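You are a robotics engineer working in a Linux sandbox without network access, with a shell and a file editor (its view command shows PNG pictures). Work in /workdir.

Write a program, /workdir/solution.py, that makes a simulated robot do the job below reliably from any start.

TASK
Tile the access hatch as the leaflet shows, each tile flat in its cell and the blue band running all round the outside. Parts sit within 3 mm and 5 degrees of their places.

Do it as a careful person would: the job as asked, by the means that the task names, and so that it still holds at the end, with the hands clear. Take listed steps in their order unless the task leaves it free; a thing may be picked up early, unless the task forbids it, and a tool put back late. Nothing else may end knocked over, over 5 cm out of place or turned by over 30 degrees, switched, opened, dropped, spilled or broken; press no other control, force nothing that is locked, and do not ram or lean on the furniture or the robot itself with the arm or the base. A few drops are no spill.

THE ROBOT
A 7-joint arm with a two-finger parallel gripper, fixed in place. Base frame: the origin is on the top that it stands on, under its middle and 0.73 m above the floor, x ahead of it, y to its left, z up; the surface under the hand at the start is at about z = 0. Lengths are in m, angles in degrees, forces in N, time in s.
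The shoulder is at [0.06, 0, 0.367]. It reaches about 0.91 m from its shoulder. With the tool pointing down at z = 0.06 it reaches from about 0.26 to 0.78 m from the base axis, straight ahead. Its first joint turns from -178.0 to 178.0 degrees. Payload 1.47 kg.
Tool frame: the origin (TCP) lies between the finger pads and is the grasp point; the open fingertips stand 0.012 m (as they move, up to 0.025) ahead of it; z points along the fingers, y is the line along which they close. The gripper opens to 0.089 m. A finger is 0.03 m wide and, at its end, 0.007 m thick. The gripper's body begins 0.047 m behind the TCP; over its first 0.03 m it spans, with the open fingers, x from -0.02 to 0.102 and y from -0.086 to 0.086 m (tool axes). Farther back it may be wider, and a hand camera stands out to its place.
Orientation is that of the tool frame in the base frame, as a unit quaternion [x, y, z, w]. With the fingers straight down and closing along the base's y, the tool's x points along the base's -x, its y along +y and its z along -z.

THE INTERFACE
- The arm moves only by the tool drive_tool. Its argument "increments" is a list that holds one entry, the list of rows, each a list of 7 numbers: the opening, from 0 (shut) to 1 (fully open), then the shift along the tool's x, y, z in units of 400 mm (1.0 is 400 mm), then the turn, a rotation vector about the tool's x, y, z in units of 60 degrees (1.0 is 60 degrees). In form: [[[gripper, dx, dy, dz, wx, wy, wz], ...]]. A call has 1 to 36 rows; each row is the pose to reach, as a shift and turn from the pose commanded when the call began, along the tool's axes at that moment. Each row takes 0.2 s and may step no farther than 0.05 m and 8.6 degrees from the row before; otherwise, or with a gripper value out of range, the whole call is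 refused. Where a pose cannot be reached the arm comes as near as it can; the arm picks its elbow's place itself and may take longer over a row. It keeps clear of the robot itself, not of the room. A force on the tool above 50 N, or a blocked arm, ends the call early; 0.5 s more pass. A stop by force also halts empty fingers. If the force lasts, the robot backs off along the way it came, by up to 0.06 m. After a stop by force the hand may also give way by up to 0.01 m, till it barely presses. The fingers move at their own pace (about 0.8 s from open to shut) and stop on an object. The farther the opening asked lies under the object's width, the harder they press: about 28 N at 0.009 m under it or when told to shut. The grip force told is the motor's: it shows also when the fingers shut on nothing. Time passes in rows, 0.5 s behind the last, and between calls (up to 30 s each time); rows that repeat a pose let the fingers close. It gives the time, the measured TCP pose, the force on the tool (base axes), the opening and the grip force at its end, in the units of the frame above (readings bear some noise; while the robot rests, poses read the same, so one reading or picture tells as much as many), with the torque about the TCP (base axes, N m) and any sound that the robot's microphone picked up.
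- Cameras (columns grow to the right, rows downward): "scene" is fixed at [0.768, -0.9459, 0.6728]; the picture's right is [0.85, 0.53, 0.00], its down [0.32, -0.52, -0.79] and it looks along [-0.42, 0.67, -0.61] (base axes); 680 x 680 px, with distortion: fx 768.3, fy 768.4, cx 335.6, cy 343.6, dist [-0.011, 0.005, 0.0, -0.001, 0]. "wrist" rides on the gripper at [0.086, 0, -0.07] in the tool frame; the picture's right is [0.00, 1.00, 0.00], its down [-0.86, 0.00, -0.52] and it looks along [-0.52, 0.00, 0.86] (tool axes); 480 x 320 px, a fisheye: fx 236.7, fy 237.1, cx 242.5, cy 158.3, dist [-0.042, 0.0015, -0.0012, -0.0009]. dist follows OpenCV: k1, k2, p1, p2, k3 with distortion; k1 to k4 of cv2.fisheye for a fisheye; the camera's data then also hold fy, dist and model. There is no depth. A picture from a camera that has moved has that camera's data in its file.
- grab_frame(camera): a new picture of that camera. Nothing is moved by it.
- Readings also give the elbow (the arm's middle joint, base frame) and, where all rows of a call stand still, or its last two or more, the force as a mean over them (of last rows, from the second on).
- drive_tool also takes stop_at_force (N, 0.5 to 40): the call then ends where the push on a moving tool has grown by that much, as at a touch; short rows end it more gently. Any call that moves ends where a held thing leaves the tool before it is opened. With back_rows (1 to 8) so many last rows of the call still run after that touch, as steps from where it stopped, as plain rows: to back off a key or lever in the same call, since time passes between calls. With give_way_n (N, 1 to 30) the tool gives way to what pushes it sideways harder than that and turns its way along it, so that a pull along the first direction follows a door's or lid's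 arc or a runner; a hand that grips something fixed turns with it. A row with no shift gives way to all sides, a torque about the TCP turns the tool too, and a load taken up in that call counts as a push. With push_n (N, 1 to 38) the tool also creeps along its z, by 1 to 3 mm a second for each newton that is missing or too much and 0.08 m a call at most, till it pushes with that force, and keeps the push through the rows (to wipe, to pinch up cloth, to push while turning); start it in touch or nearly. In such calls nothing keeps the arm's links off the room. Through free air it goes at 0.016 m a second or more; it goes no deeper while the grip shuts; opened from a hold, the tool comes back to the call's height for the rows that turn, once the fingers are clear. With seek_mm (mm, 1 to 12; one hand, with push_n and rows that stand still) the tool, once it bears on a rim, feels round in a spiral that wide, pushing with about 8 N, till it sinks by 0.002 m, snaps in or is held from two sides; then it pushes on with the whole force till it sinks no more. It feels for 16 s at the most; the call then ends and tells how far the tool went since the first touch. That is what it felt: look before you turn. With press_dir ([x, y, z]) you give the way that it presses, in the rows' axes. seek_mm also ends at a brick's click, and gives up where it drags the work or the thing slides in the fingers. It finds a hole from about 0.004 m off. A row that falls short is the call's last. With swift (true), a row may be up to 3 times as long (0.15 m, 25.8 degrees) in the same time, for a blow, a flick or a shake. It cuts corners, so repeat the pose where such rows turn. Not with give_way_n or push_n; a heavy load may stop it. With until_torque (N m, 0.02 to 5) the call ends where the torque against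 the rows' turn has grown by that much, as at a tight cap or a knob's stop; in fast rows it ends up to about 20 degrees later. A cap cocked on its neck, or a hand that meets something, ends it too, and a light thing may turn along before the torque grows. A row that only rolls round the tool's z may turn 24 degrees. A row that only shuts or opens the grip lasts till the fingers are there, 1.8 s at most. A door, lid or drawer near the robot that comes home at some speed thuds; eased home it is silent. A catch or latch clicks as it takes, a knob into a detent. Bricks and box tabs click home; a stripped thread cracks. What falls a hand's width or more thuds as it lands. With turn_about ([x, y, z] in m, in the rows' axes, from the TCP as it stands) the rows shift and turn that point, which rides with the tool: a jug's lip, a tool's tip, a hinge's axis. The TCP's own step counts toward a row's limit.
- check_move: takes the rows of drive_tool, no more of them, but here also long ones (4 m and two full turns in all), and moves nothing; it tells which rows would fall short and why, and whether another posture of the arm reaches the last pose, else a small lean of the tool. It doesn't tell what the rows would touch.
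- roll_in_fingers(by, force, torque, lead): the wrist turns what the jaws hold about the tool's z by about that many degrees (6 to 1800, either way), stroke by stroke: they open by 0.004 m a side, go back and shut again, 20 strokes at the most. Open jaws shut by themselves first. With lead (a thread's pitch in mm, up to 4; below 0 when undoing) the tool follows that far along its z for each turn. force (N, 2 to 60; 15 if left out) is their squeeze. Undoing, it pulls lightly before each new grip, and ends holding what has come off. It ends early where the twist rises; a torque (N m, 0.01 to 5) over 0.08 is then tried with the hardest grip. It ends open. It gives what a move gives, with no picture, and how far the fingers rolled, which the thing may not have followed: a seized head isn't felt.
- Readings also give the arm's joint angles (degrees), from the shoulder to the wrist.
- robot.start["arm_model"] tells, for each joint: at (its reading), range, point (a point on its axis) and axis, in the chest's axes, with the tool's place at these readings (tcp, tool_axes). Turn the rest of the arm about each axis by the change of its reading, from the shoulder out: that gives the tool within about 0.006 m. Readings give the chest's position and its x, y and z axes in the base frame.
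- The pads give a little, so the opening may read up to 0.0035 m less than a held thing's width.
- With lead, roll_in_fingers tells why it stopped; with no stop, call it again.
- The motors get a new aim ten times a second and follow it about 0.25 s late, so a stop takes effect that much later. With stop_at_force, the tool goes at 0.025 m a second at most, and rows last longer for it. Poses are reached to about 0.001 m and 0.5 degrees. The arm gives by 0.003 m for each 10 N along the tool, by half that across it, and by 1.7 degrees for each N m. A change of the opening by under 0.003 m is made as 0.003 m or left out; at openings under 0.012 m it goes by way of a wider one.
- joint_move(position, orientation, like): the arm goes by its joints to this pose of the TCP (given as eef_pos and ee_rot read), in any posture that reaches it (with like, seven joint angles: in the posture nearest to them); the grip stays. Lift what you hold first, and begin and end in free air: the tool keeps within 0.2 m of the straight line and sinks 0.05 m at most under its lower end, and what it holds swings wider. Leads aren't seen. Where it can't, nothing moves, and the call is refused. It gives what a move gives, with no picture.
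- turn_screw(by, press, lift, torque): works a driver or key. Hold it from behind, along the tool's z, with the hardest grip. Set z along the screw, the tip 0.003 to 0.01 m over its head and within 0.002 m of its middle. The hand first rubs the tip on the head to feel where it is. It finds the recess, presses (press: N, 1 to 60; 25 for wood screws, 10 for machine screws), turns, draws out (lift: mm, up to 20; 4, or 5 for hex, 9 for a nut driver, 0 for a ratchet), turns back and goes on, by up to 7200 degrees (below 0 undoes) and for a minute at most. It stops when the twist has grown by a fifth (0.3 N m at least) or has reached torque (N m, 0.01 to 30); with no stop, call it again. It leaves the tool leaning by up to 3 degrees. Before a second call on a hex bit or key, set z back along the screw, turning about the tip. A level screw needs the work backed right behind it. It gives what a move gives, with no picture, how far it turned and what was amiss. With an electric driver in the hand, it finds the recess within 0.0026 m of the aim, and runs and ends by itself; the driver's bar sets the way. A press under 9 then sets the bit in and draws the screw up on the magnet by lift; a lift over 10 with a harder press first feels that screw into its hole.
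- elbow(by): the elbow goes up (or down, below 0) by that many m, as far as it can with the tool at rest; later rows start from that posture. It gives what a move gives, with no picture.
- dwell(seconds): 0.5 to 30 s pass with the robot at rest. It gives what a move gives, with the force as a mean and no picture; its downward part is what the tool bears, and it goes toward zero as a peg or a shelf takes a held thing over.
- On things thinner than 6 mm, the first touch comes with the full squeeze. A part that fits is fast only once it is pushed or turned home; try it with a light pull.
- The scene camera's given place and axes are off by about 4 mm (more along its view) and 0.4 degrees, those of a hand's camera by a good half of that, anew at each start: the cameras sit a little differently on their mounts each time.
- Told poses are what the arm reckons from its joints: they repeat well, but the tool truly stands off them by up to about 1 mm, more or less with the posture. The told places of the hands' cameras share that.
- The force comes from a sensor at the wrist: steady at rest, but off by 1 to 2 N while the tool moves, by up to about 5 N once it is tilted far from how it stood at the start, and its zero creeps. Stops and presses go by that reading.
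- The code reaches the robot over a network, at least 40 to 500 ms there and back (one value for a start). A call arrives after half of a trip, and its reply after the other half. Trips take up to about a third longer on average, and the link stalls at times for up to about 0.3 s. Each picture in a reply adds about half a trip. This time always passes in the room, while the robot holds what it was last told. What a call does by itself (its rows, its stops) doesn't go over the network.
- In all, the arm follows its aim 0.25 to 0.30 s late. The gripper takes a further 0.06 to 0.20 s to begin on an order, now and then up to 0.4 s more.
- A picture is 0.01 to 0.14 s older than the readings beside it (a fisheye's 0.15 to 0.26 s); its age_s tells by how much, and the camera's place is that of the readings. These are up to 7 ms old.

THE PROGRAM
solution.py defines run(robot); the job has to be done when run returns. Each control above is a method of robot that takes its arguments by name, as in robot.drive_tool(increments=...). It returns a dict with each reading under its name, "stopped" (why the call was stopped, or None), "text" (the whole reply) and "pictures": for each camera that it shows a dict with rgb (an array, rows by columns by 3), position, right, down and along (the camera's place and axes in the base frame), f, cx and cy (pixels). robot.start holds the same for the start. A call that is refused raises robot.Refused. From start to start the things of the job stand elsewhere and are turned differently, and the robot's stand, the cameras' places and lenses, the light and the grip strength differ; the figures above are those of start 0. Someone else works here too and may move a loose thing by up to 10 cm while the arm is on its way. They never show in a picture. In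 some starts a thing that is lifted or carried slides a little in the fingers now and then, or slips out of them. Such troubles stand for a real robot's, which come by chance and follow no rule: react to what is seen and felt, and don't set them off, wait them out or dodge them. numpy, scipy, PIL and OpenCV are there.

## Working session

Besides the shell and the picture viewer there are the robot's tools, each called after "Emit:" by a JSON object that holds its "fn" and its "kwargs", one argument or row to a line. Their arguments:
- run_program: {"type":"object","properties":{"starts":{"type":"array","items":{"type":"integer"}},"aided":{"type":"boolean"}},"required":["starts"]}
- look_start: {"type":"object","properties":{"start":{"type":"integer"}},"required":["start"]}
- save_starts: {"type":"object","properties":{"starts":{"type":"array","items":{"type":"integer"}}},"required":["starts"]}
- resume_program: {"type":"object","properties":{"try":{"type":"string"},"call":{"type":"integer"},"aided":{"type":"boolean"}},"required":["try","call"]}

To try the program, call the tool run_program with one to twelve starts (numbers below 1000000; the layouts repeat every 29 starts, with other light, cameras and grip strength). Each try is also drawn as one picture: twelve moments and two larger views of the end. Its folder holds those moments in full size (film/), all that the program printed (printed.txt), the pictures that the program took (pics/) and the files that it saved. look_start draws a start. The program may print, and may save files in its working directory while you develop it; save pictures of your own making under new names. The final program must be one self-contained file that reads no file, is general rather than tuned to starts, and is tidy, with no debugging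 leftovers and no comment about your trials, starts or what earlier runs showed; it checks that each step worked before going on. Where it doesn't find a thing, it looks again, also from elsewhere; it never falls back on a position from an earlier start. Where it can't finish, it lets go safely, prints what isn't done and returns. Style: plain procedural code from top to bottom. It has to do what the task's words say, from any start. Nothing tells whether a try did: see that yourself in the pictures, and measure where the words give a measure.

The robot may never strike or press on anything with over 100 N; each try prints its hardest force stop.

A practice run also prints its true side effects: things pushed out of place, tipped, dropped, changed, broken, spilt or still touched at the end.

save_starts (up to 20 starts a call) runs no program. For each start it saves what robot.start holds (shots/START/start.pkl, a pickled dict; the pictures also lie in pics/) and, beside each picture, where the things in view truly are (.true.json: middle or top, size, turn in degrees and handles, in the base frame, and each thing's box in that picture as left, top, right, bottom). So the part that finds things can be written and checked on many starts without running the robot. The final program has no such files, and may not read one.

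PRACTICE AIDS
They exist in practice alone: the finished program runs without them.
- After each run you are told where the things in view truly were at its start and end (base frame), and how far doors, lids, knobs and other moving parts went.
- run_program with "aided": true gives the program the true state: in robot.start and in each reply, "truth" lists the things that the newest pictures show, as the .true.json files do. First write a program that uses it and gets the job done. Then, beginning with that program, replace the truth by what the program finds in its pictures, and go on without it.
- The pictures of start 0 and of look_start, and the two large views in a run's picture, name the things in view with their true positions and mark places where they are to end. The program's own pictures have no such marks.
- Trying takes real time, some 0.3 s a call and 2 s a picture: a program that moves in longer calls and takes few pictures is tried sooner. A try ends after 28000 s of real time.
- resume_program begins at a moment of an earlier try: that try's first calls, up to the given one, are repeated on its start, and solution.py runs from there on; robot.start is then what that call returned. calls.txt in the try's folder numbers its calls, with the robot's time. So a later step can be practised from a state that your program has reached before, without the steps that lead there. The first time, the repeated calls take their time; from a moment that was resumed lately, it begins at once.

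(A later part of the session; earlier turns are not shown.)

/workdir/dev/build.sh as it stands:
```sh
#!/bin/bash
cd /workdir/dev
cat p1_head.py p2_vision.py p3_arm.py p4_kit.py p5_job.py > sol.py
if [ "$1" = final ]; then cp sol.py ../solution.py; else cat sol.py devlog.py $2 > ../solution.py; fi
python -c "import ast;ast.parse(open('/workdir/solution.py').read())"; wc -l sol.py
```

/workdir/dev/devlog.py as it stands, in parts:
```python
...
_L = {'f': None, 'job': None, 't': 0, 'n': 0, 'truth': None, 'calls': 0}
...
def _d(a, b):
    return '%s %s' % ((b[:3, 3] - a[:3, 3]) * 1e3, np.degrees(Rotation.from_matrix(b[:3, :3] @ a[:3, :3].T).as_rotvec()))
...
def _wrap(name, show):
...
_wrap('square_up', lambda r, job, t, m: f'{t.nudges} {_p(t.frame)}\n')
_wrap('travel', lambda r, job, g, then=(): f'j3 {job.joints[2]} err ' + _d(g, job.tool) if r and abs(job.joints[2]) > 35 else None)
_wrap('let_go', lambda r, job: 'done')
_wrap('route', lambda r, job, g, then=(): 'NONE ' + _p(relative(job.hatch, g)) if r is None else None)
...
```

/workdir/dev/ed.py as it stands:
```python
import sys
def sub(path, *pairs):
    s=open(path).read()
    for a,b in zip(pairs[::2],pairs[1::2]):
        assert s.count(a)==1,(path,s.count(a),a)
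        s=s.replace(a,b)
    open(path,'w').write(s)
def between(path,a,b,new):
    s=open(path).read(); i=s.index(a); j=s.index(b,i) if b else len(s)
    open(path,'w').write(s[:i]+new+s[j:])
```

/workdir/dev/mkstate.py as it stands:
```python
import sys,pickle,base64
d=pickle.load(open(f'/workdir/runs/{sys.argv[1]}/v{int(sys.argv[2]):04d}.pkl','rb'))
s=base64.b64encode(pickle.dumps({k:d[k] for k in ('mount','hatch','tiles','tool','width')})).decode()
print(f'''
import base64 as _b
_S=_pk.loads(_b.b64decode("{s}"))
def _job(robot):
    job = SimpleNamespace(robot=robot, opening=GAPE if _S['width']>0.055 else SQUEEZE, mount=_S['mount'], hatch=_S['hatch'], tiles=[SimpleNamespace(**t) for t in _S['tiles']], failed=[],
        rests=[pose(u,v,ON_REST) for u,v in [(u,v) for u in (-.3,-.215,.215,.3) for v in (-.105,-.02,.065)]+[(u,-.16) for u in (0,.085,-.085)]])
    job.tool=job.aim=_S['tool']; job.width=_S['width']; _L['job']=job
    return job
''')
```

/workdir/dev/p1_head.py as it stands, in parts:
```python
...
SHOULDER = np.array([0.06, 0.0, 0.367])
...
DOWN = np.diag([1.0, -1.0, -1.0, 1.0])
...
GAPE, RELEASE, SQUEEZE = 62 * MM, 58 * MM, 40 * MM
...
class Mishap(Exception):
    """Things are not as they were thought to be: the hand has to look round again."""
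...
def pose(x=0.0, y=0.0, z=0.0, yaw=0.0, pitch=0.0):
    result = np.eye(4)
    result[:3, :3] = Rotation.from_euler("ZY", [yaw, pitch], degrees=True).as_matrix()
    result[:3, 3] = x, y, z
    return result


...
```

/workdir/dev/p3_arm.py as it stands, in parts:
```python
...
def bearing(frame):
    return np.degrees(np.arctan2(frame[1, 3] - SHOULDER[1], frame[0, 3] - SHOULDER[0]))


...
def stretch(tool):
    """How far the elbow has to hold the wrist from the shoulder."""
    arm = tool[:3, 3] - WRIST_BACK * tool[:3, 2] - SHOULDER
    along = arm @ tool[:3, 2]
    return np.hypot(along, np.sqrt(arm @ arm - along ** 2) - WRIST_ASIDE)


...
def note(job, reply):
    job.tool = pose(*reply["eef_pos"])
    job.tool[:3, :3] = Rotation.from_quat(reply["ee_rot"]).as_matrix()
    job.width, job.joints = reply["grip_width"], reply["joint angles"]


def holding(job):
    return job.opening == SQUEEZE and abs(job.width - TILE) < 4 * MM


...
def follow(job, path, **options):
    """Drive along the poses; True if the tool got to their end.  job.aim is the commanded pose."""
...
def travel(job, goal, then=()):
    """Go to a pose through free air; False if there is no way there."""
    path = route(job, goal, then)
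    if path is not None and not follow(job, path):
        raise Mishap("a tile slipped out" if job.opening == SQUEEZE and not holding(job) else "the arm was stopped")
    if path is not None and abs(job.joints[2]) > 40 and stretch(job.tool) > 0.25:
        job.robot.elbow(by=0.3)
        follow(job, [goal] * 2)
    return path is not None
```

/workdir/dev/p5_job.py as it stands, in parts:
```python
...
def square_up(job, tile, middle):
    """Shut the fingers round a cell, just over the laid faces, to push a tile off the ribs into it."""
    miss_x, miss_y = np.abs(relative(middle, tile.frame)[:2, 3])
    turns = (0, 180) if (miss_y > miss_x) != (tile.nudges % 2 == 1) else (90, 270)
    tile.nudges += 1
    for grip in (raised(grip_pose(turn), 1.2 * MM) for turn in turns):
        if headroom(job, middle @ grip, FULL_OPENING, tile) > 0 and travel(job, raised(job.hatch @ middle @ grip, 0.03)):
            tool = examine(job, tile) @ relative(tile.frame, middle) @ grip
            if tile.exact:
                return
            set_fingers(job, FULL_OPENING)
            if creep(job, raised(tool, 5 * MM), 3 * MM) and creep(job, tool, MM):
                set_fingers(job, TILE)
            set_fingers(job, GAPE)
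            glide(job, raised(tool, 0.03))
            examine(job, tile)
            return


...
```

Emit:
{"fn": "run_program", "kwargs": {
  "starts": [3,2]
}}

```text
start 3: the program ran to its end; ended at 1156 s after 624 calls; force stops 0; side effects: none; picture: runs/013_start3/film.png
truly, at the start (base frame, m): corner tile middle [0.165, 0.435, 0.023], turned -90.0 degrees; corner tile middle [0.295, 0.21, 0.023], turned 91.0 degrees; corner tile middle [0.595, 0.265, 0.023], turned -92.0 degrees; corner tile middle [0.68, 0.265, 0.023], turned 92.0 degrees; border tile middle [0.165, 0.35, 0.023], turned 0.0 degrees; border tile middle [0.595, 0.435, 0.023], turned -178.0 degrees; border tile middle [0.08, 0.435, 0.023], turned -87.0 degrees; border tile middle [0.68, 0.435, 0.023], turned 178.0 degrees; border tile middle [0.08, 0.35, 0.023], turned 90.0 degrees; border tile middle [0.38, 0.21, 0.023], turned 179.0 degrees; border tile middle [0.08, 0.265, 0.023], turned -92.0 degrees; border tile middle [0.68, 0.35, 0.023], turned -178.0 degrees; flower tile middle [0.595, 0.35, 0.023], turned -92.0 degrees; flower tile middle [0.165, 0.265, 0.023], turned -90.0 degrees; star tile middle [0.465, 0.21, 0.023], turned 178.0 degrees; hatch panel middle [0.38, 0.37, 0.019], turned 0.0 degrees
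truly, at the end (base frame, m): corner tile middle [0.49, 0.315, 0.024], turned -180.0 degrees; corner tile middle [0.269, 0.426, 0.024], turned -1.0 degrees; corner tile middle [0.492, 0.426, 0.024], turned -91.0 degrees; corner tile middle [0.269, 0.314, 0.024], turned 90.0 degrees; border tile middle [0.38, 0.427, 0.024], turned 0.0 degrees; border tile middle [0.269, 0.37, 0.024], turned 90.0 degrees; border tile middle [0.38, 0.315, 0.024], turned 180.0 degrees; border tile middle [0.435, 0.315, 0.024], turned -180.0 degrees; border tile middle [0.324, 0.427, 0.024], turned 0.0 degrees; border tile middle [0.435, 0.426, 0.024], turned -1.0 degrees; border tile middle [0.491, 0.37, 0.024], turned -91.0 degrees; border tile middle [0.324, 0.314, 0.024], turned -179.0 degrees; flower tile middle [0.436, 0.371, 0.024], turned -90.0 degrees; flower tile middle [0.325, 0.37, 0.024], turned -90.0 degrees; star tile middle [0.38, 0.371, 0.024], turned -91.0 degrees; tile hatch job board middle [0.38, 0.305, 0.009], turned 0.0 degrees
All fifteen tiles lie in their cells.

start 2: the program ran to its end; ended at 1180 s after 731 calls; force stops 0; side effects: none; picture: runs/013_start2/film.png
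truly, at the start (base frame, m): corner tile middle [0.389, 0.014, 0.023], turned -135.0 degrees; corner tile middle [0.322, -0.237, 0.023], turned 46.0 degrees; corner tile middle [0.573, -0.41, 0.023], turned -137.0 degrees; corner tile middle [0.633, -0.47, 0.023], turned 47.0 degrees; border tile middle [0.329, -0.046, 0.023], turned -45.0 degrees; border tile middle [0.693, -0.29, 0.023], turned 137.0 degrees; border tile middle [0.329, 0.074, 0.023], turned -132.0 degrees; border tile middle [0.753, -0.35, 0.023], turned 133.0 degrees; border tile middle [0.269, 0.014, 0.023], turned 45.0 degrees; border tile middle [0.382, -0.297, 0.023], turned 134.0 degrees; border tile middle [0.209, -0.046, 0.023], turned -137.0 degrees; border tile middle [0.693, -0.41, 0.023], turned 137.0 degrees; flower tile middle [0.633, -0.35, 0.023], turned -137.0 degrees; flower tile middle [0.269, -0.106, 0.023], turned -135.0 degrees; star tile middle [0.442, -0.357, 0.023], turned 132.0 degrees; leaflet middle [0.648, -0.031, 0.133], turned -45.0 degrees
truly, at the end (base frame, m): corner tile middle [0.377, -0.146, 0.024], turned 45.0 degrees; corner tile middle [0.456, -0.066, 0.024], turned -46.0 degrees; corner tile middle [0.613, -0.222, 0.024], turned -135.0 degrees; corner tile middle [0.534, -0.301, 0.024], turned 135.0 degrees; border tile middle [0.535, -0.145, 0.024], turned -45.0 degrees; border tile middle [0.573, -0.263, 0.024], turned -136.0 degrees; border tile middle [0.574, -0.184, 0.024], turned -46.0 degrees; border tile middle [0.495, -0.262, 0.024], turned 135.0 degrees; border tile middle [0.416, -0.106, 0.024], turned 45.0 degrees; border tile middle [0.495, -0.105, 0.024], turned -45.0 degrees; border tile middle [0.416, -0.184, 0.024], turned 135.0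 degrees; border tile middle [0.455, -0.224, 0.024], turned 134.0 degrees; flower tile middle [0.535, -0.224, 0.024], turned -135.0 degrees; flower tile middle [0.456, -0.145, 0.024], turned -135.0 degrees; star tile middle [0.495, -0.183, 0.024], turned -135.0 degrees; tile hatch job board middle [0.449, -0.23, 0.009], turned -45.0 degrees
All fifteen tiles lie in their cells.
```

```bash
cd /workdir; for d in runs/013_start3 runs/013_start2; do echo $d; grep -E "INJECT|square_up| lay |ELBOW|RAISED|STOPPED|SOUND| park |j3" $d/log.txt | cut -c1-150 | sed 's/^\[ *\([0-9]*\) *[0-9.]*\]/\1/' | head -90; done
```

```text
runs/013_start3
40 INJECT (0.5 -1.4 0.0 | -5.0 t0.0)
60 lay True (-2, 1, 'corner', 0) NOT SEATED
70 square_up 1 (-110.9 55.4 0.0 | -1.3 t0.0)
80 INJECT (-3.5 -0.3 0.0 | 0.0 t0.0)
94 lay False (2, 1, 'corner', -90) NOT SEATED
102 park done
135 lay True (2, 1, 'corner', -90) NOT SEATED
145 square_up 1 (111.4 54.8 0.0 | -90.1 t0.0)
155 INJECT (1.9 0.7 0.0 | 0.0 t0.0)
172 lay True (0, 1, 'border', 0) SEATED
182 INJECT (-1.3 0.8 0.0 | 0.0 t0.0)
189 lay True (-1, 1, 'border', 0) SEATED
198 travel j3 36.3 err [ 0.11 -0.33  0.4 ] [-0.    0.   -0.18] 
199 INJECT (1.4 0.5 0.0 | -5.0 t0.0)
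219 lay True (1, 1, 'border', 0) NOT SEATED
230 square_up 1 (55.2 55.5 0.0 | -0.9 t0.0)
241 INJECT (-2.9 -4.1 0.0 | 0.0 t0.0)
258 lay True (-2, 0, 'border', 90) NOT SEATED
268 square_up 1 (-109.7 -2.6 2.2 | 91.7 t4.1)
278 square_up 2 (-110.5 -2.6 2.2 | 91.3 t4.5)
280 travel j3 39.9 err [ 0.26  0.01 -0.15] [-0.11 -0.11 -0.26] 
288 square_up 3 (-110.0 -0.4 0.0 | 89.8 t0.0)
298 INJECT (-1.8 0.8 0.0 | -5.0 t0.0)
317 lay True (2, 0, 'border', -90) NOT SEATED
327 square_up 1 (111.1 -1.0 0.0 | -91.0 t0.0)
337 INJECT (4.0 -3.0 0.0 | -5.0 t0.0)
357 lay True (0, 0, 'star', 0) NOT SEATED
367 square_up 1 (0.4 0.1 0.0 | -90.7 t0.0)
377 INJECT (-2.7 2.2 0.0 | 0.0 t0.0)
384 lay True (-1, 0, 'flower', 0) NOT SEATED
394 square_up 1 (-55.2 -0.7 0.0 | 180.0 t0.0)
404 INJECT (-1.6 -3.1 0.0 | 0.0 t0.0)
411 lay True (1, 0, 'flower', 0) NOT SEATED
421 square_up 1 (56.0 -0.1 0.0 | -180.0 t0.0)
431 INJECT (-6.6 -2.4 0.0 | 0.0 t0.0)
448 lay True (-2, -1, 'corner', 90) NOT SEATED
451   ELBOW [16.3, 19.9, 34.5, 146.1, -33.7, 20.5, -98.8] t: 823.5 eef_pos: [0.2685, 0.3143, 0.0826] ee_rot: [0.0, 1.0, -0.001, 0.001] ft_fo
460 square_up 1 (-109.4 -56.2 0.0 | 90.4 t0.0)
470 INJECT (1.5 -1.4 0.0 | 0.0 t0.0)
477 lay True (2, -1, 'corner', 180) SEATED
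479 travel j3 35.9 err [-0.83  0.12  0.45] [ 0.23 -0.11 -0.04] 
487 INJECT (-0.6 -1.4 0.0 | -5.0 t0.0)
503 lay False (0, -1, 'border', 180) NOT SEATED
511 park done
547 lay True (0, -1, 'border', 180) NOT SEATED
557 square_up 1 (0.1 -55.3 0.0 | 179.4 t0.0)
567 INJECT (0.5 3.5 0.0 | -5.0 t0.0)
575 lay True (-1, -1, 'border', 180) NOT SEATED
577 travel j3 39.1 err [-0.27  0.48  0.25] [ 0.23 -0.23 -0.03] 
585 square_up 1 (-55.2 -55.9 0.0 | -179.1 t0.0)
600 park done
610 INJECT (1.4 -1.4 0.0 | 0.0 t0.0)
617 lay True (1, -1, 'border', 180) SEATED
runs/013_start2
36 INJECT (0.5 -1.4 0.0 | -5.0 t0.0)
56 lay True (-2, 1, 'corner', 0) SEATED
66 INJECT (-3.5 -0.3 0.0 | 0.0 t0.0)
77   STOPPED stopped in row 7: the held thing left the tool; the commanded pose is now the measured one
81 lay True (2, 1, 'corner', -90) SEATED
91 INJECT (1.9 0.7 0.0 | 0.0 t0.0)
98 lay True (0, 1, 'border', 0) SEATED
108 INJECT (-1.3 0.8 0.0 | 0.0 t0.0)
115 lay True (-1, 1, 'border', 0) SEATED
126 INJECT (1.4 0.5 0.0 | -5.0 t0.0)
146 lay True (1, 1, 'border', 0) SEATED
156 INJECT (-2.9 -4.1 0.0 | 0.0 t0.0)
173 lay True (-2, 0, 'border', 90) NOT SEATED
183 square_up 1 (-106.3 -0.2 1.9 | 89.4 t4.8)
193 square_up 2 (-106.3 -0.3 2.0 | 89.4 t4.8)
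203 square_up 3 (-110.6 -0.5 0.0 | 90.0 t0.0)
213 INJECT (-1.8 0.8 0.0 | -5.0 t0.0)
233 lay True (2, 0, 'border', -90) NOT SEATED
243 square_up 1 (111.1 -0.2 0.0 | -91.1 t0.0)
253 INJECT (4.0 -3.0 0.0 | -5.0 t0.0)
273 lay True (0, 0, 'star', 0) NOT SEATED
283 square_up 1 (-0.6 0.6 0.0 | -0.1 t0.0)
293 INJECT (-2.7 2.2 0.0 | 0.0 t0.0)
300 lay True (-1, 0, 'flower', 0) SEATED
310 INJECT (-1.6 -3.1 0.0 | 0.0 t0.0)
317 lay True (1, 0, 'flower', 0) NOT SEATED
327 square_up 1 (56.1 0.1 0.0 | -180.0 t0.0)
329 travel j3 -35.5 err [-0.89  0.4   1.05] [ 0.    0.   -0.26] 
337 INJECT (-6.6 -2.4 0.0 | 0.0 t0.0)
351 lay False (-2, -1, 'corner', 90) NOT SEATED
359 park done
392 lay True (-2, -1, 'corner', 90) NOT SEATED
402 square_up 1 (-110.3 -56.4 0.0 | 90.0 t0.0)
412 INJECT (1.5 -1.4 0.0 | 0.0 t0.0)
419 lay True (2, -1, 'corner', 180) NOT SEATED
421 travel j3 -36.3 err [-0.83  0.82 -0.25] [ 0.11  0.04 -0.07] 
429 square_up 1 (110.6 -54.8 0.0 | -180.0 t0.0)
444 park done
454 INJECT (-0.6 -1.4 0.0 | -5.0 t0.0)
474 lay True (0, -1, 'border', 180) NOT SEATED
484 square_up 1 (0.8 -54.2 1.7 | 176.7 t4.4)
494 square_up 2 (0.7 -54.3 1.8 | 177.0 t4.7)
504 square_up 3 (0.4 -55.9 0.0 | 179.5 t0.0)
519 park done
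529 INJECT (0.5 3.5 0.0 | -5.0 t0.0)
546 lay False (-1, -1, 'border', 180) NOT SEATED
554 park done
587 lay False (-1, -1, 'border', 180) NOT SEATED
595 park done
628 lay False (-1, -1, 'border', 180) NOT SEATED
636 park done
672 lay True (-1, -1, 'border', 180) NOT SEATED
682 square_up 1 (-55.2 -55.6 0.0 | 179.7 t0.0)
697 park done
707 INJECT (1.4 -1.4 0.0 | 0.0 t0.0)
714 lay True (1, -1, 'border', 180) NOT SEATED
724 square_up 1 (55.4 -54.8 0.0 | -180.0 t0.0)
```

```bash
cd /workdir; sed -n '/\[  7[6-9] /p;/\[  8[0-9] /p;/\[  9[0-4] /p;/\[ 44[6-9] /p;/\[ 45[0-9] /p' runs/013_start3/log.txt | grep -v fit_ | cut -c1-200; echo;  sed -n '/\[  6[4-9] /p;/\[  7[0-9] /p;/\[  8[0-1] /p;/\[ 17[0-9] /p;/\[ 18[0-9] /p;/\[ 19[0-9] /p;/\[ 20[0-3] /p;/\[ 52[5-9] /p;/\[ 5[34][0-9] /p' runs/013_start2/log.txt | grep -v fit_ | cut -c1-200; grep -h " take True" runs/013_start*/log.txt | cut -c24-150
```

```text
[  77  152.5] take True corner turn 90 lean 0 slide 0 str 0.524 depth 6.0 w 52.0 F 28.2 q [37.8, 46.3, -13.3, 95.3, 14.9, 40.4, 19.0] 
[  80  155.7] line_up tips in tile (-0.6 -0.1 -6.1 | 89.9 t0.1) 
[  80  155.7] INJECT (-3.5 -0.3 0.0 | 0.0 t0.0)
[  82  160.6] creep    True err [ 0.27 -0.25  0.53] [0.27 0.18 0.14] F [0.3, -0.2, 0.6] 
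[  83  162.6] creep    False err [ 0.27 -0.25  9.13] [0.15 0.18 0.14] F [-0.3, -0.9, 1.2] 
[  85  164.4] line_up tips in tile (-0.6 0.0 -5.8 | 89.9 t0.1) 
[  87  169.3] creep    True err [0.4  0.3  0.37] [0.2  0.2  0.16] F [0.1, 0.2, 0.6] 
[  88  171.2] creep    False err [0.5  0.3  8.87] [0.2  0.2  0.16] F [-0.1, -0.2, 1.3] 
[  90  172.9] line_up tips in tile (-0.4 -0.3 -5.5 | 90.0 t0.2) 
[  92  177.9] creep    True err [ 0.11 -0.21  0.4 ] [0.24 0.14 0.12] F [0.1, -0.1, -0.3] 
[  93  180.0] creep    False err [0.41 0.09 8.7 ] [0.24 0.14 0.12] F [0.0, -0.1, 0.5] 
[  94  181.8] lay False (2, 1, 'corner', -90) NOT SEATED
[ 448  817.0] search_tiles 3 
[ 448  817.0] examine corner (-109.6 -61.4 2.7 | 91.5 t7.2) exact False off [ 0.76 -6.18] 
[ 448  817.0] lay True (-2, -1, 'corner', 90) NOT SEATED
[ 451  823.5]   ELBOW [16.3, 19.9, 34.5, 146.1, -33.7, 20.5, -98.8] t: 823.5 eef_pos: [0.2685, 0.3143, 0.0826] ee_rot: [0.0, 1.0, -0.001, 0.001] ft_force: [0.7, -1.1, 0.2] moment: [0.17, 0.12, 0.01] g
[ 453  824.7] examine corner (-109.2 -61.3 3.3 | 91.6 t7.5) exact False off [ 1.21 -6.06] 
[ 456  832.0] creep    True err [-0.06 -0.27  0.18] [-0.13  0.04  0.16] F [0.7, -1.2, 0.2] 

[  66  116.6] line_up tips in tile (-0.5 -0.7 -5.6 | 90.0 t0.5) 
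[  66  116.6] INJECT (-3.5 -0.3 0.0 | 0.0 t0.0)
[  68  120.7] creep    True err [-0.28  0.19  0.51] [ 0.   -0.26 -0.17] F [0.1, -0.2, 0.5] 
[  69  122.5] creep    False err [0.12 0.09 9.01] [ 0.   -0.26 -0.17] F [0.6, -0.3, 0.8] 
[  71  124.1] line_up tips in tile (-0.4 -0.4 -5.3 | 90.0 t0.5) 
[  73  128.2] creep    True err [-0.44  0.52  0.36] [ 0.04 -0.35 -0.2 ] F [0.7, -0.4, 0.2] 
[  74  129.5] creep    False err [-0.04  0.52  9.16] [-0.04  0.06 -0.2 ] F [-0.2, 0.1, 0.9] 
[  76  131.1] line_up tips in tile (-0.5 -0.1 -5.1 | 90.1 t0.5) 
[  77  133.2]   STOPPED stopped in row 7: the held thing left the tool; the commanded pose is now the measured one
[  77  133.2] creep    False err [ 0.11  0.23 -0.26] [0.01 0.11 0.26] F [0.2, -0.1, 0.0] 
[  81  137.1] examine corner (110.5 56.1 0.0 | -90.0 t0.0) exact True off [0.07 0.94] 
[  81  137.1] lay True (2, 1, 'corner', -90) SEATED
[ 173  286.8] examine border (-106.6 -4.1 3.8 | 89.7 t0.7) exact False off [ 3.79 -4.08] 
[ 173  286.8] lay True (-2, 0, 'border', 90) NOT SEATED
[ 173  286.8] route NONE (-110.4 0.0 53.6 | 180.0 t0.0) 
[ 176  291.0] examine border (-106.3 -4.1 4.0 | 90.2 t0.4) exact False off [ 4.07 -4.11] 
[ 179  297.6] creep    True err [-0.3   0.42  0.06] [ 0.24 -0.17  0.14] F [0.2, 0.4, -0.3] 
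[ 183  302.4] examine border (-106.3 -0.2 1.9 | 89.4 t4.8) exact False off [ 4.06 -0.23] 
[ 183  302.4] square_up 1 (-106.3 -0.2 1.9 | 89.4 t4.8)
[ 183  302.4] route NONE (-110.4 0.0 53.6 | 180.0 t0.0) 
[ 186  304.2] examine border (-106.4 -0.2 1.8 | 89.5 t4.7) exact False off [ 4.01 -0.2 ] 
[ 189  310.6] creep    True err [-0.7   0.35  0.39] [ 0.12 -0.12  0.13] F [-0.1, -0.2, -0.2] 
[ 193  315.0] examine border (-106.3 -0.3 2.0 | 89.4 t4.8) exact False off [ 4.14 -0.31] 
[ 193  315.0] square_up 2 (-106.3 -0.3 2.0 | 89.4 t4.8)
[ 196  319.2] examine border (-106.5 -0.5 1.7 | 89.2 t4.6) exact False off [ 3.9  -0.51] 
[ 199  325.6] creep    True err [-0.41  0.21 -0.41] [ 0.15  0.1  -0.23] F [0.2, 0.0, -0.1] 
[ 203  330.2] examine border (-110.6 -0.5 0.0 | 90.0 t0.0) exact True off [-0.19 -0.49] 
[ 203  330.2] square_up 3 (-110.6 -0.5 0.0 | 90.0 t0.0)
[ 526  839.4] take True border turn 180 lean 0 slide 0 str 0.203 depth 4.2 w 52.1 F 27.8 q [-13.0, 6.2, 2.4, 167.5, -0.5, 6.1, -55.6] 
[ 529  843.5] line_up tips in tile (1.1 -0.4 -3.5 | -179.7 t0.2) 
[ 529  843.5] INJECT (0.5 3.5 0.0 | -5.0 t0.0)
[ 532  849.1] creep    True err [ 0.79 -0.6   0.06] [-0.02 -0.15  0.15] F [0.4, 0.2, -0.8] 
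[ 533  850.6] creep    False err [ 0.59 -0.6   8.46] [-0.02 -0.15  0.15] F [0.4, 0.1, 0.1] 
[ 535  852.2] line_up tips in tile (1.3 -0.3 -3.7 | -179.6 t0.4) 
[ 538  857.8] creep    True err [ 0.54 -0.42  0.36] [-0.11 -0.43  0.21] F [0.7, -0.2, -0.3] 
[ 539  859.1] creep    False err [ 0.54 -0.42  8.86] [-0.16 -0.27  0.21] F [0.7, -0.2, 0.1] 
[ 541  860.7] line_up tips in tile (1.0 -0.6 -3.3 | -179.7 t0.3) 
[ 544  866.3] creep    True err [ 0.74 -0.78  0.11] [0.14 0.09 0.24] F [0.4, 0.0, -0.6] 
[ 545  867.6] creep    False err [ 0.84 -0.88  8.51] [0.14 0.1  0.19] F [0.1, 0.0, 0.0] 
[ 546  869.2] lay False (-1, -1, 'border', 180) NOT SEATED
 corner turn 0 lean 0 slide 0 str 0.281 depth 6.0 w 52.1 F 27.9 q [-49.0, 15.6, 5.3, 152.2, -7.8, 12.4, -82.2] 
 corner turn 90 lean 0 slide 0 str 0.584 depth 6.0 w 52.1 F 28.2 q [-31.4, 56.9, -10.4, 74.7, 11.5, 49.6, 2.7] 
 border turn 0 lean 0 slide 0 str 0.202 depth 6.0 w 52.1 F 28.0 q [2.8, 6.5, -9.9, 167.7, 10.7, 6.1, 27.2] 
 border turn 180 lean 0 slide 0 str 0.369 depth 6.0 w 52.1 F 28.2 q [-28.9, 25.5, -12.2, 133.9, 13.6, 22.0, -6.9] 
 border turn 0 lean 0 slide 0 str 0.209 depth 6.0 w 52.1 F 27.5 q [47.3, 8.9, -24.2, 165.2, 28.3, 7.7, 127.2] 
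 border turn 0 lean 0 slide 0 str 0.140 depth 6.0 w 52.1 F 27.9 q [-2.5, -1.0, 10.7, 179.6, 11.7, 1.3, -48.2] 
 border turn 180 lean 0 slide 0 str 0.622 depth 6.0 w 52.1 F 28.0 q [-16.1, 67.5, -16.6, 55.8, 18.2, 58.8, 10.9] 
 star turn 90 lean 0 slide 0 str 0.449 depth 8.0 w 52.1 F 27.8 q [-24.3, 37.0, -18.8, 114.9, 22.1, 31.5, -11.2] 
 flower turn 180 lean 0 slide 0 str 0.163 depth 4.2 w 52.1 F 27.8 q [1.9, 2.1, -23.3, 174.9, 17.3, 3.1, 6.5] 
 flower turn 180 lean 0 slide 0 str 0.597 depth 4.2 w 52.1 F 28.2 q [-20.0, 60.8, -18.0, 68.9, 19.7, 53.4, 6.0] 
 corner turn 0 lean 0 slide 0 str 0.257 depth 6.0 w 52.1 F 27.8 q [43.6, 16.0, -33.0, 155.1, 37.6, 14.3, 110.2] 
 corner turn 0 lean 0 slide 0 str 0.202 depth 6.0 w 52.1 F 27.6 q [-4.9, 6.7, -3.3, 167.7, 5.2, 5.7, -57.7] 
 corner turn -90 lean 10 slide 0 str 0.623 depth 4.2 w 52.1 F 28.7 q [-30.7, 69.5, -16.5, 54.7, 19.0, 48.2, -3.7] 
 border turn 180 lean 20 slide 0 str 0.601 depth 9.0 w 52.1 F 28.0 q [-21.5, 66.1, -16.3, 66.7, 18.6, 29.8, 2.8] 
 border turn -90 lean 0 slide 0 str 0.600 depth 8.0 w 52.1 F 27.9 q [-34.7, 60.6, 5.0, 67.5, -5.1, 52.0, -73.5] 
 border turn 90 lean -20 slide 0 str 0.176 depth 9.0 w 52.1 F 28.2 q [-11.2, 2.2, -11.6, 172.3, 19.8, 25.4, 4.1] 
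 border turn 180 lean 0 slide 0 str 0.203 depth 4.2 w 52.1 F 27.8 q [-13.0, 6.2, 2.4, 167.5, -0.5, 6.1, -55.6] 
 border turn 180 lean 0 slide 0 str 0.285 depth 4.2 w 52.1 F 27.5 q [-28.4, 15.7, -11.0, 151.2, 14.1, 13.7, -7.5] 
 border turn 180 lean 0 slide 0 str 0.286 depth 4.2 w 52.1 F 28.1 q [-33.1, 15.5, -7.2, 151.3, 8.9, 13.7, -3.8] 
 border turn 180 lean 0 slide 0 str 0.285 depth 4.2 w 52.1 F 27.8 q [-38.9, 15.1, -2.6, 151.7, 3.2, 13.7, 0.5] 
 border turn 180 lean 30 slide 0 str 0.596 depth 8.5 w 52.1 F 28.0 q [-14.9, 67.2, -15.3, 69.6, -1.0, 17.2, 30.2] 
 border turn 180 lean 0 slide 0 str 0.595 depth 4.2 w 52.1 F 27.6 q [-30.7, 58.9, -1.1, 69.7, 1.1, 51.3, 13.8] 
 corner turn 0 lean 0 slide 0 str 0.243 depth 6.0 w 52.0 F 28.2 q [36.0, 11.0, 4.5, 159.9, -4.8, 9.2, -45.7] 
 corner turn 90 lean 0 slide 0 str 0.524 depth 6.0 w 52.0 F 28.2 q [37.8, 46.3, -13.3, 95.3, 14.9, 40.4, 19.0] 
 corner turn 90 lean 0 slide 0 str 0.523 depth 6.0 w 52.0 F 28.2 q [24.1, 45.3, 2.5, 95.7, -2.4, 39.1, 27.3] 
 border turn 0 lean 0 slide 0 str 0.293 depth 6.0 w 52.0 F 27.7 q [66.6, 16.4, 5.5, 150.1, -6.4, 13.7, 78.3] 
 border turn 0 lean 0 slide 0 str 0.278 depth 6.0 w 52.0 F 28.3 q [56.7, 16.8, 24.4, 151.6, -28.0, 14.9, 17.5] 
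 border turn 180 lean 0 slide 0 str 0.309 depth 6.0 w 52.0 F 27.8 q [29.7, 18.2, 2.9, 146.7, -2.8, 15.1, 36.0] 
 border turn 0 lean 0 slide 0 str 0.615 depth 6.0 w 52.0 F 27.7 q [21.5, 69.0, 33.2, 58.9, -35.7, 61.1, -127.9] 
 border turn 180 lean 0 slide 0 str 0.195 depth 6.0 w 52.0 F 28.2 q [49.9, 7.4, 26.9, 167.8, -32.2, 6.5, 20.4] 
 star turn 180 lean 0 slide 0 str 0.383 depth 8.0 w 52.0 F 27.7 q [23.8, 26.6, 3.2, 131.2, -2.9, 22.3, 31.7] 
 flower turn -90 lean 0 slide 0 str 0.213 depth 4.2 w 52.0 F 27.7 q [37.1, 8.6, 24.3, 164.7, -26.6, 8.2, -2.4] 
 flower turn 180 lean 0 slide 0 str 0.565 depth 4.2 w 52.0 F 27.8 q [31.7, 52.3, 1.9, 82.2, -1.9, 45.8, 36.5] 
 corner turn 0 lean 0 slide 0 str 0.600 depth 6.0 w 52.0 F 28.2 q [11.6, 61.8, 18.5, 67.4, -20.2, 54.0, -58.9] 
 corner turn -90 lean 0 slide 0 str 0.375 depth 6.0 w 52.0 F 27.9 q [39.9, 31.3, 33.4, 130.8, -38.2, 27.6, -75.8] 
 border turn -90 lean 0 slide 0 str 0.361 depth 8.0 w 52.0 F 27.7 q [48.7, 30.6, 34.7, 133.2, -40.8, 26.4, -65.8] 
 border turn -90 lean 0 slide 0 str 0.310 depth 8.0 w 52.0 F 27.5 q [10.4, 20.0, 18.9, 145.8, -22.8, 16.4, -40.0] 
 border turn 180 lean 0 slide 0 str 0.638 depth 4.2 w 52.0 F 27.7 q [28.4, 72.4, 2.6, 44.3, -2.7, 63.4, 28.6] 
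 border turn 180 lean 20 slide 0 str 0.617 depth 9.0 w 52.0 F 27.9 q [46.6, 69.2, -15.0, 59.1, 0.3, 37.7, 44.2] 
 border turn 180 lean 0 slide 0 str 0.565 depth 4.2 w 52.0 F 27.7 q [36.5, 52.4, -4.3, 82.1, 5.1, 45.7, 30.4] 
```

```bash
cd /workdir/dev; cat > /tmp/e.py <<'E'
import sys; sys.path.insert(0,'/workdir/dev')
from ed import *
sub('p3_arm.py','''job.width, job.joints = reply["grip_width"], reply["joint angles"]''','''job.width, job.elbow = reply["grip_width"], np.array(reply["elbow"])''',
'''    if path is not None and not follow(job, path):
        raise Mishap("a tile slipped out" if job.opening == SQUEEZE and not holding(job) else "the arm was stopped")
    if path is not None and abs(job.joints[2]) > 40 and stretch(job.tool) > 0.25:
        job.robot.elbow(by=0.3)
        follow(job, [goal] * 2)
    return path is not None
''','''    if path is None:
        return False
    if not follow(job, path):
        raise Mishap("a tile slipped out" if job.opening == SQUEEZE and not holding(job) else "the arm was stopped")
    # Near the base the arm may swing its elbow aside, and it doesn't bring it back up by itself.
    if abs((job.elbow - SHOULDER) @ pose(yaw=bearing(goal))[:3, 1]) > 0.13 and stretch(goal) > 0.25:
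        job.robot.elbow(by=0.3)
        follow(job, [goal] * 2)
    return True
''')
sub('p5_job.py','(tile.nudges % 2 == 1)','(tile.nudges == 2)')
sub('devlog.py',"""_wrap('travel', lambda r, job, g, then=(): f'j3 {job.joints[2]} err ' + _d(g, job.tool) if r and abs(job.joints[2]) > 35 else None)
""","")
E
python /tmp/e.py; python mkstate.py 011_start2 180 > /tmp/x.py; cat >> /tmp/x.py <<'E'
def _run(robot):
    job=_job(robot); note(job,robot.start); print(robot.start['joint angles'],job.elbow)
    for i in range(3):
        g=job.hatch@pose(.02*i,-.16,.06,0)@DOWN
        travel(job,g); print(_L['last']['joint angles'],job.elbow,_d(g,job.tool),_L['t'])
E
./build.sh dev /tmp/x.py
```

```text
1155 sol.py
```

Emit:
{"fn": "resume_program", "kwargs": {
  "try": "011_start2",
  "call": 180
}}

```text
start 2: the program ran to its end; ended at 320 s after 8 calls; force stops 0; side effects: none; picture: runs/014_start2/film.png
truly, at the start (base frame, m): corner tile middle [0.389, 0.014, 0.023], turned -135.0 degrees; corner tile middle [0.322, -0.237, 0.023], turned 46.0 degrees; corner tile middle [0.573, -0.41, 0.023], turned -137.0 degrees; corner tile middle [0.633, -0.47, 0.023], turned 47.0 degrees; border tile middle [0.329, -0.046, 0.023], turned -45.0 degrees; border tile middle [0.693, -0.29, 0.023], turned 137.0 degrees; border tile middle [0.329, 0.074, 0.023], turned -132.0 degrees; border tile middle [0.753, -0.35, 0.023], turned 133.0 degrees; border tile middle [0.269, 0.014, 0.023], turned 45.0 degrees; border tile middle [0.382, -0.297, 0.023], turned 134.0 degrees; border tile middle [0.209, -0.046, 0.023], turned -137.0 degrees; border tile middle [0.693, -0.41, 0.023], turned 137.0 degrees; flower tile middle [0.633, -0.35, 0.023], turned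 -137.0 degrees; flower tile middle [0.269, -0.106, 0.023], turned -135.0 degrees; star tile middle [0.442, -0.357, 0.023], turned 132.0 degrees; leaflet middle [0.648, -0.031, 0.133], turned -45.0 degrees
truly, at the end (base frame, m): corner tile middle [0.456, -0.066, 0.024], turned -45.0 degrees; corner tile middle [0.612, -0.224, 0.024], turned -135.0 degrees; corner tile middle [0.633, -0.47, 0.023], turned 47.0 degrees; border tile middle [0.534, -0.144, 0.024], turned -45.0 degrees; border tile middle [0.573, -0.263, 0.024], turned -135.0 degrees; border tile middle [0.573, -0.184, 0.024], turned -45.0 degrees; border tile middle [0.753, -0.35, 0.023], turned 133.0 degrees; border tile middle [0.416, -0.105, 0.024], turned 45.0 degrees; border tile middle [0.495, -0.105, 0.024], turned -45.0 degrees; border tile middle [0.209, -0.046, 0.023], turned -137.0 degrees; border tile middle [0.693, -0.41, 0.023], turned 137.0 degrees; flower tile middle [0.633, -0.35, 0.023], turned -137.0 degrees; flower tile middle [0.269, -0.106, 0.023], turned -135.0 degrees; star tile middle [0.442, -0.357, 0.023], turned 132.0 degrees; tile hatch job board middle [0.449, -0.23, 0.009], turned -45.0 degrees; hatch panel middle [0.495, -0.184, 0.019], turned -45.0 degrees
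[12.4, 61.4, -62.7, 110.3, 68.5, 57.0, -81.7] [0.33 0.01 0.49]
[-11.0, 25.4, -29.1, 133.7, 28.2, 26.6, -18.4] [ 0.22 -0.06  0.61] [ 0.03 -0.36  0.06] [0.26 0.02 0.11] 317.1
[-12.3, 27.9, -28.6, 129.4, 28.2, 28.7, -18.3] [ 0.23 -0.06  0.6 ] [-0.2  -0.11  0.26] [0.26 0.02 0.11] 318.8
[-13.5, 30.6, -28.1, 124.9, 28.2, 30.8, -18.1] [ 0.24 -0.07  0.6 ] [ 0.17 -0.06 -0.14] [0.26 0.02 0.11] 320.4
```

```bash
cd /workdir/dev; ./build.sh; tail -3 ../solution.py
```

```text
1155 sol.py
    try: _run(_Robot(robot))
    except Exception: _log(_tb.format_exc()); raise
    _log('cpu total', _time.process_time())
```

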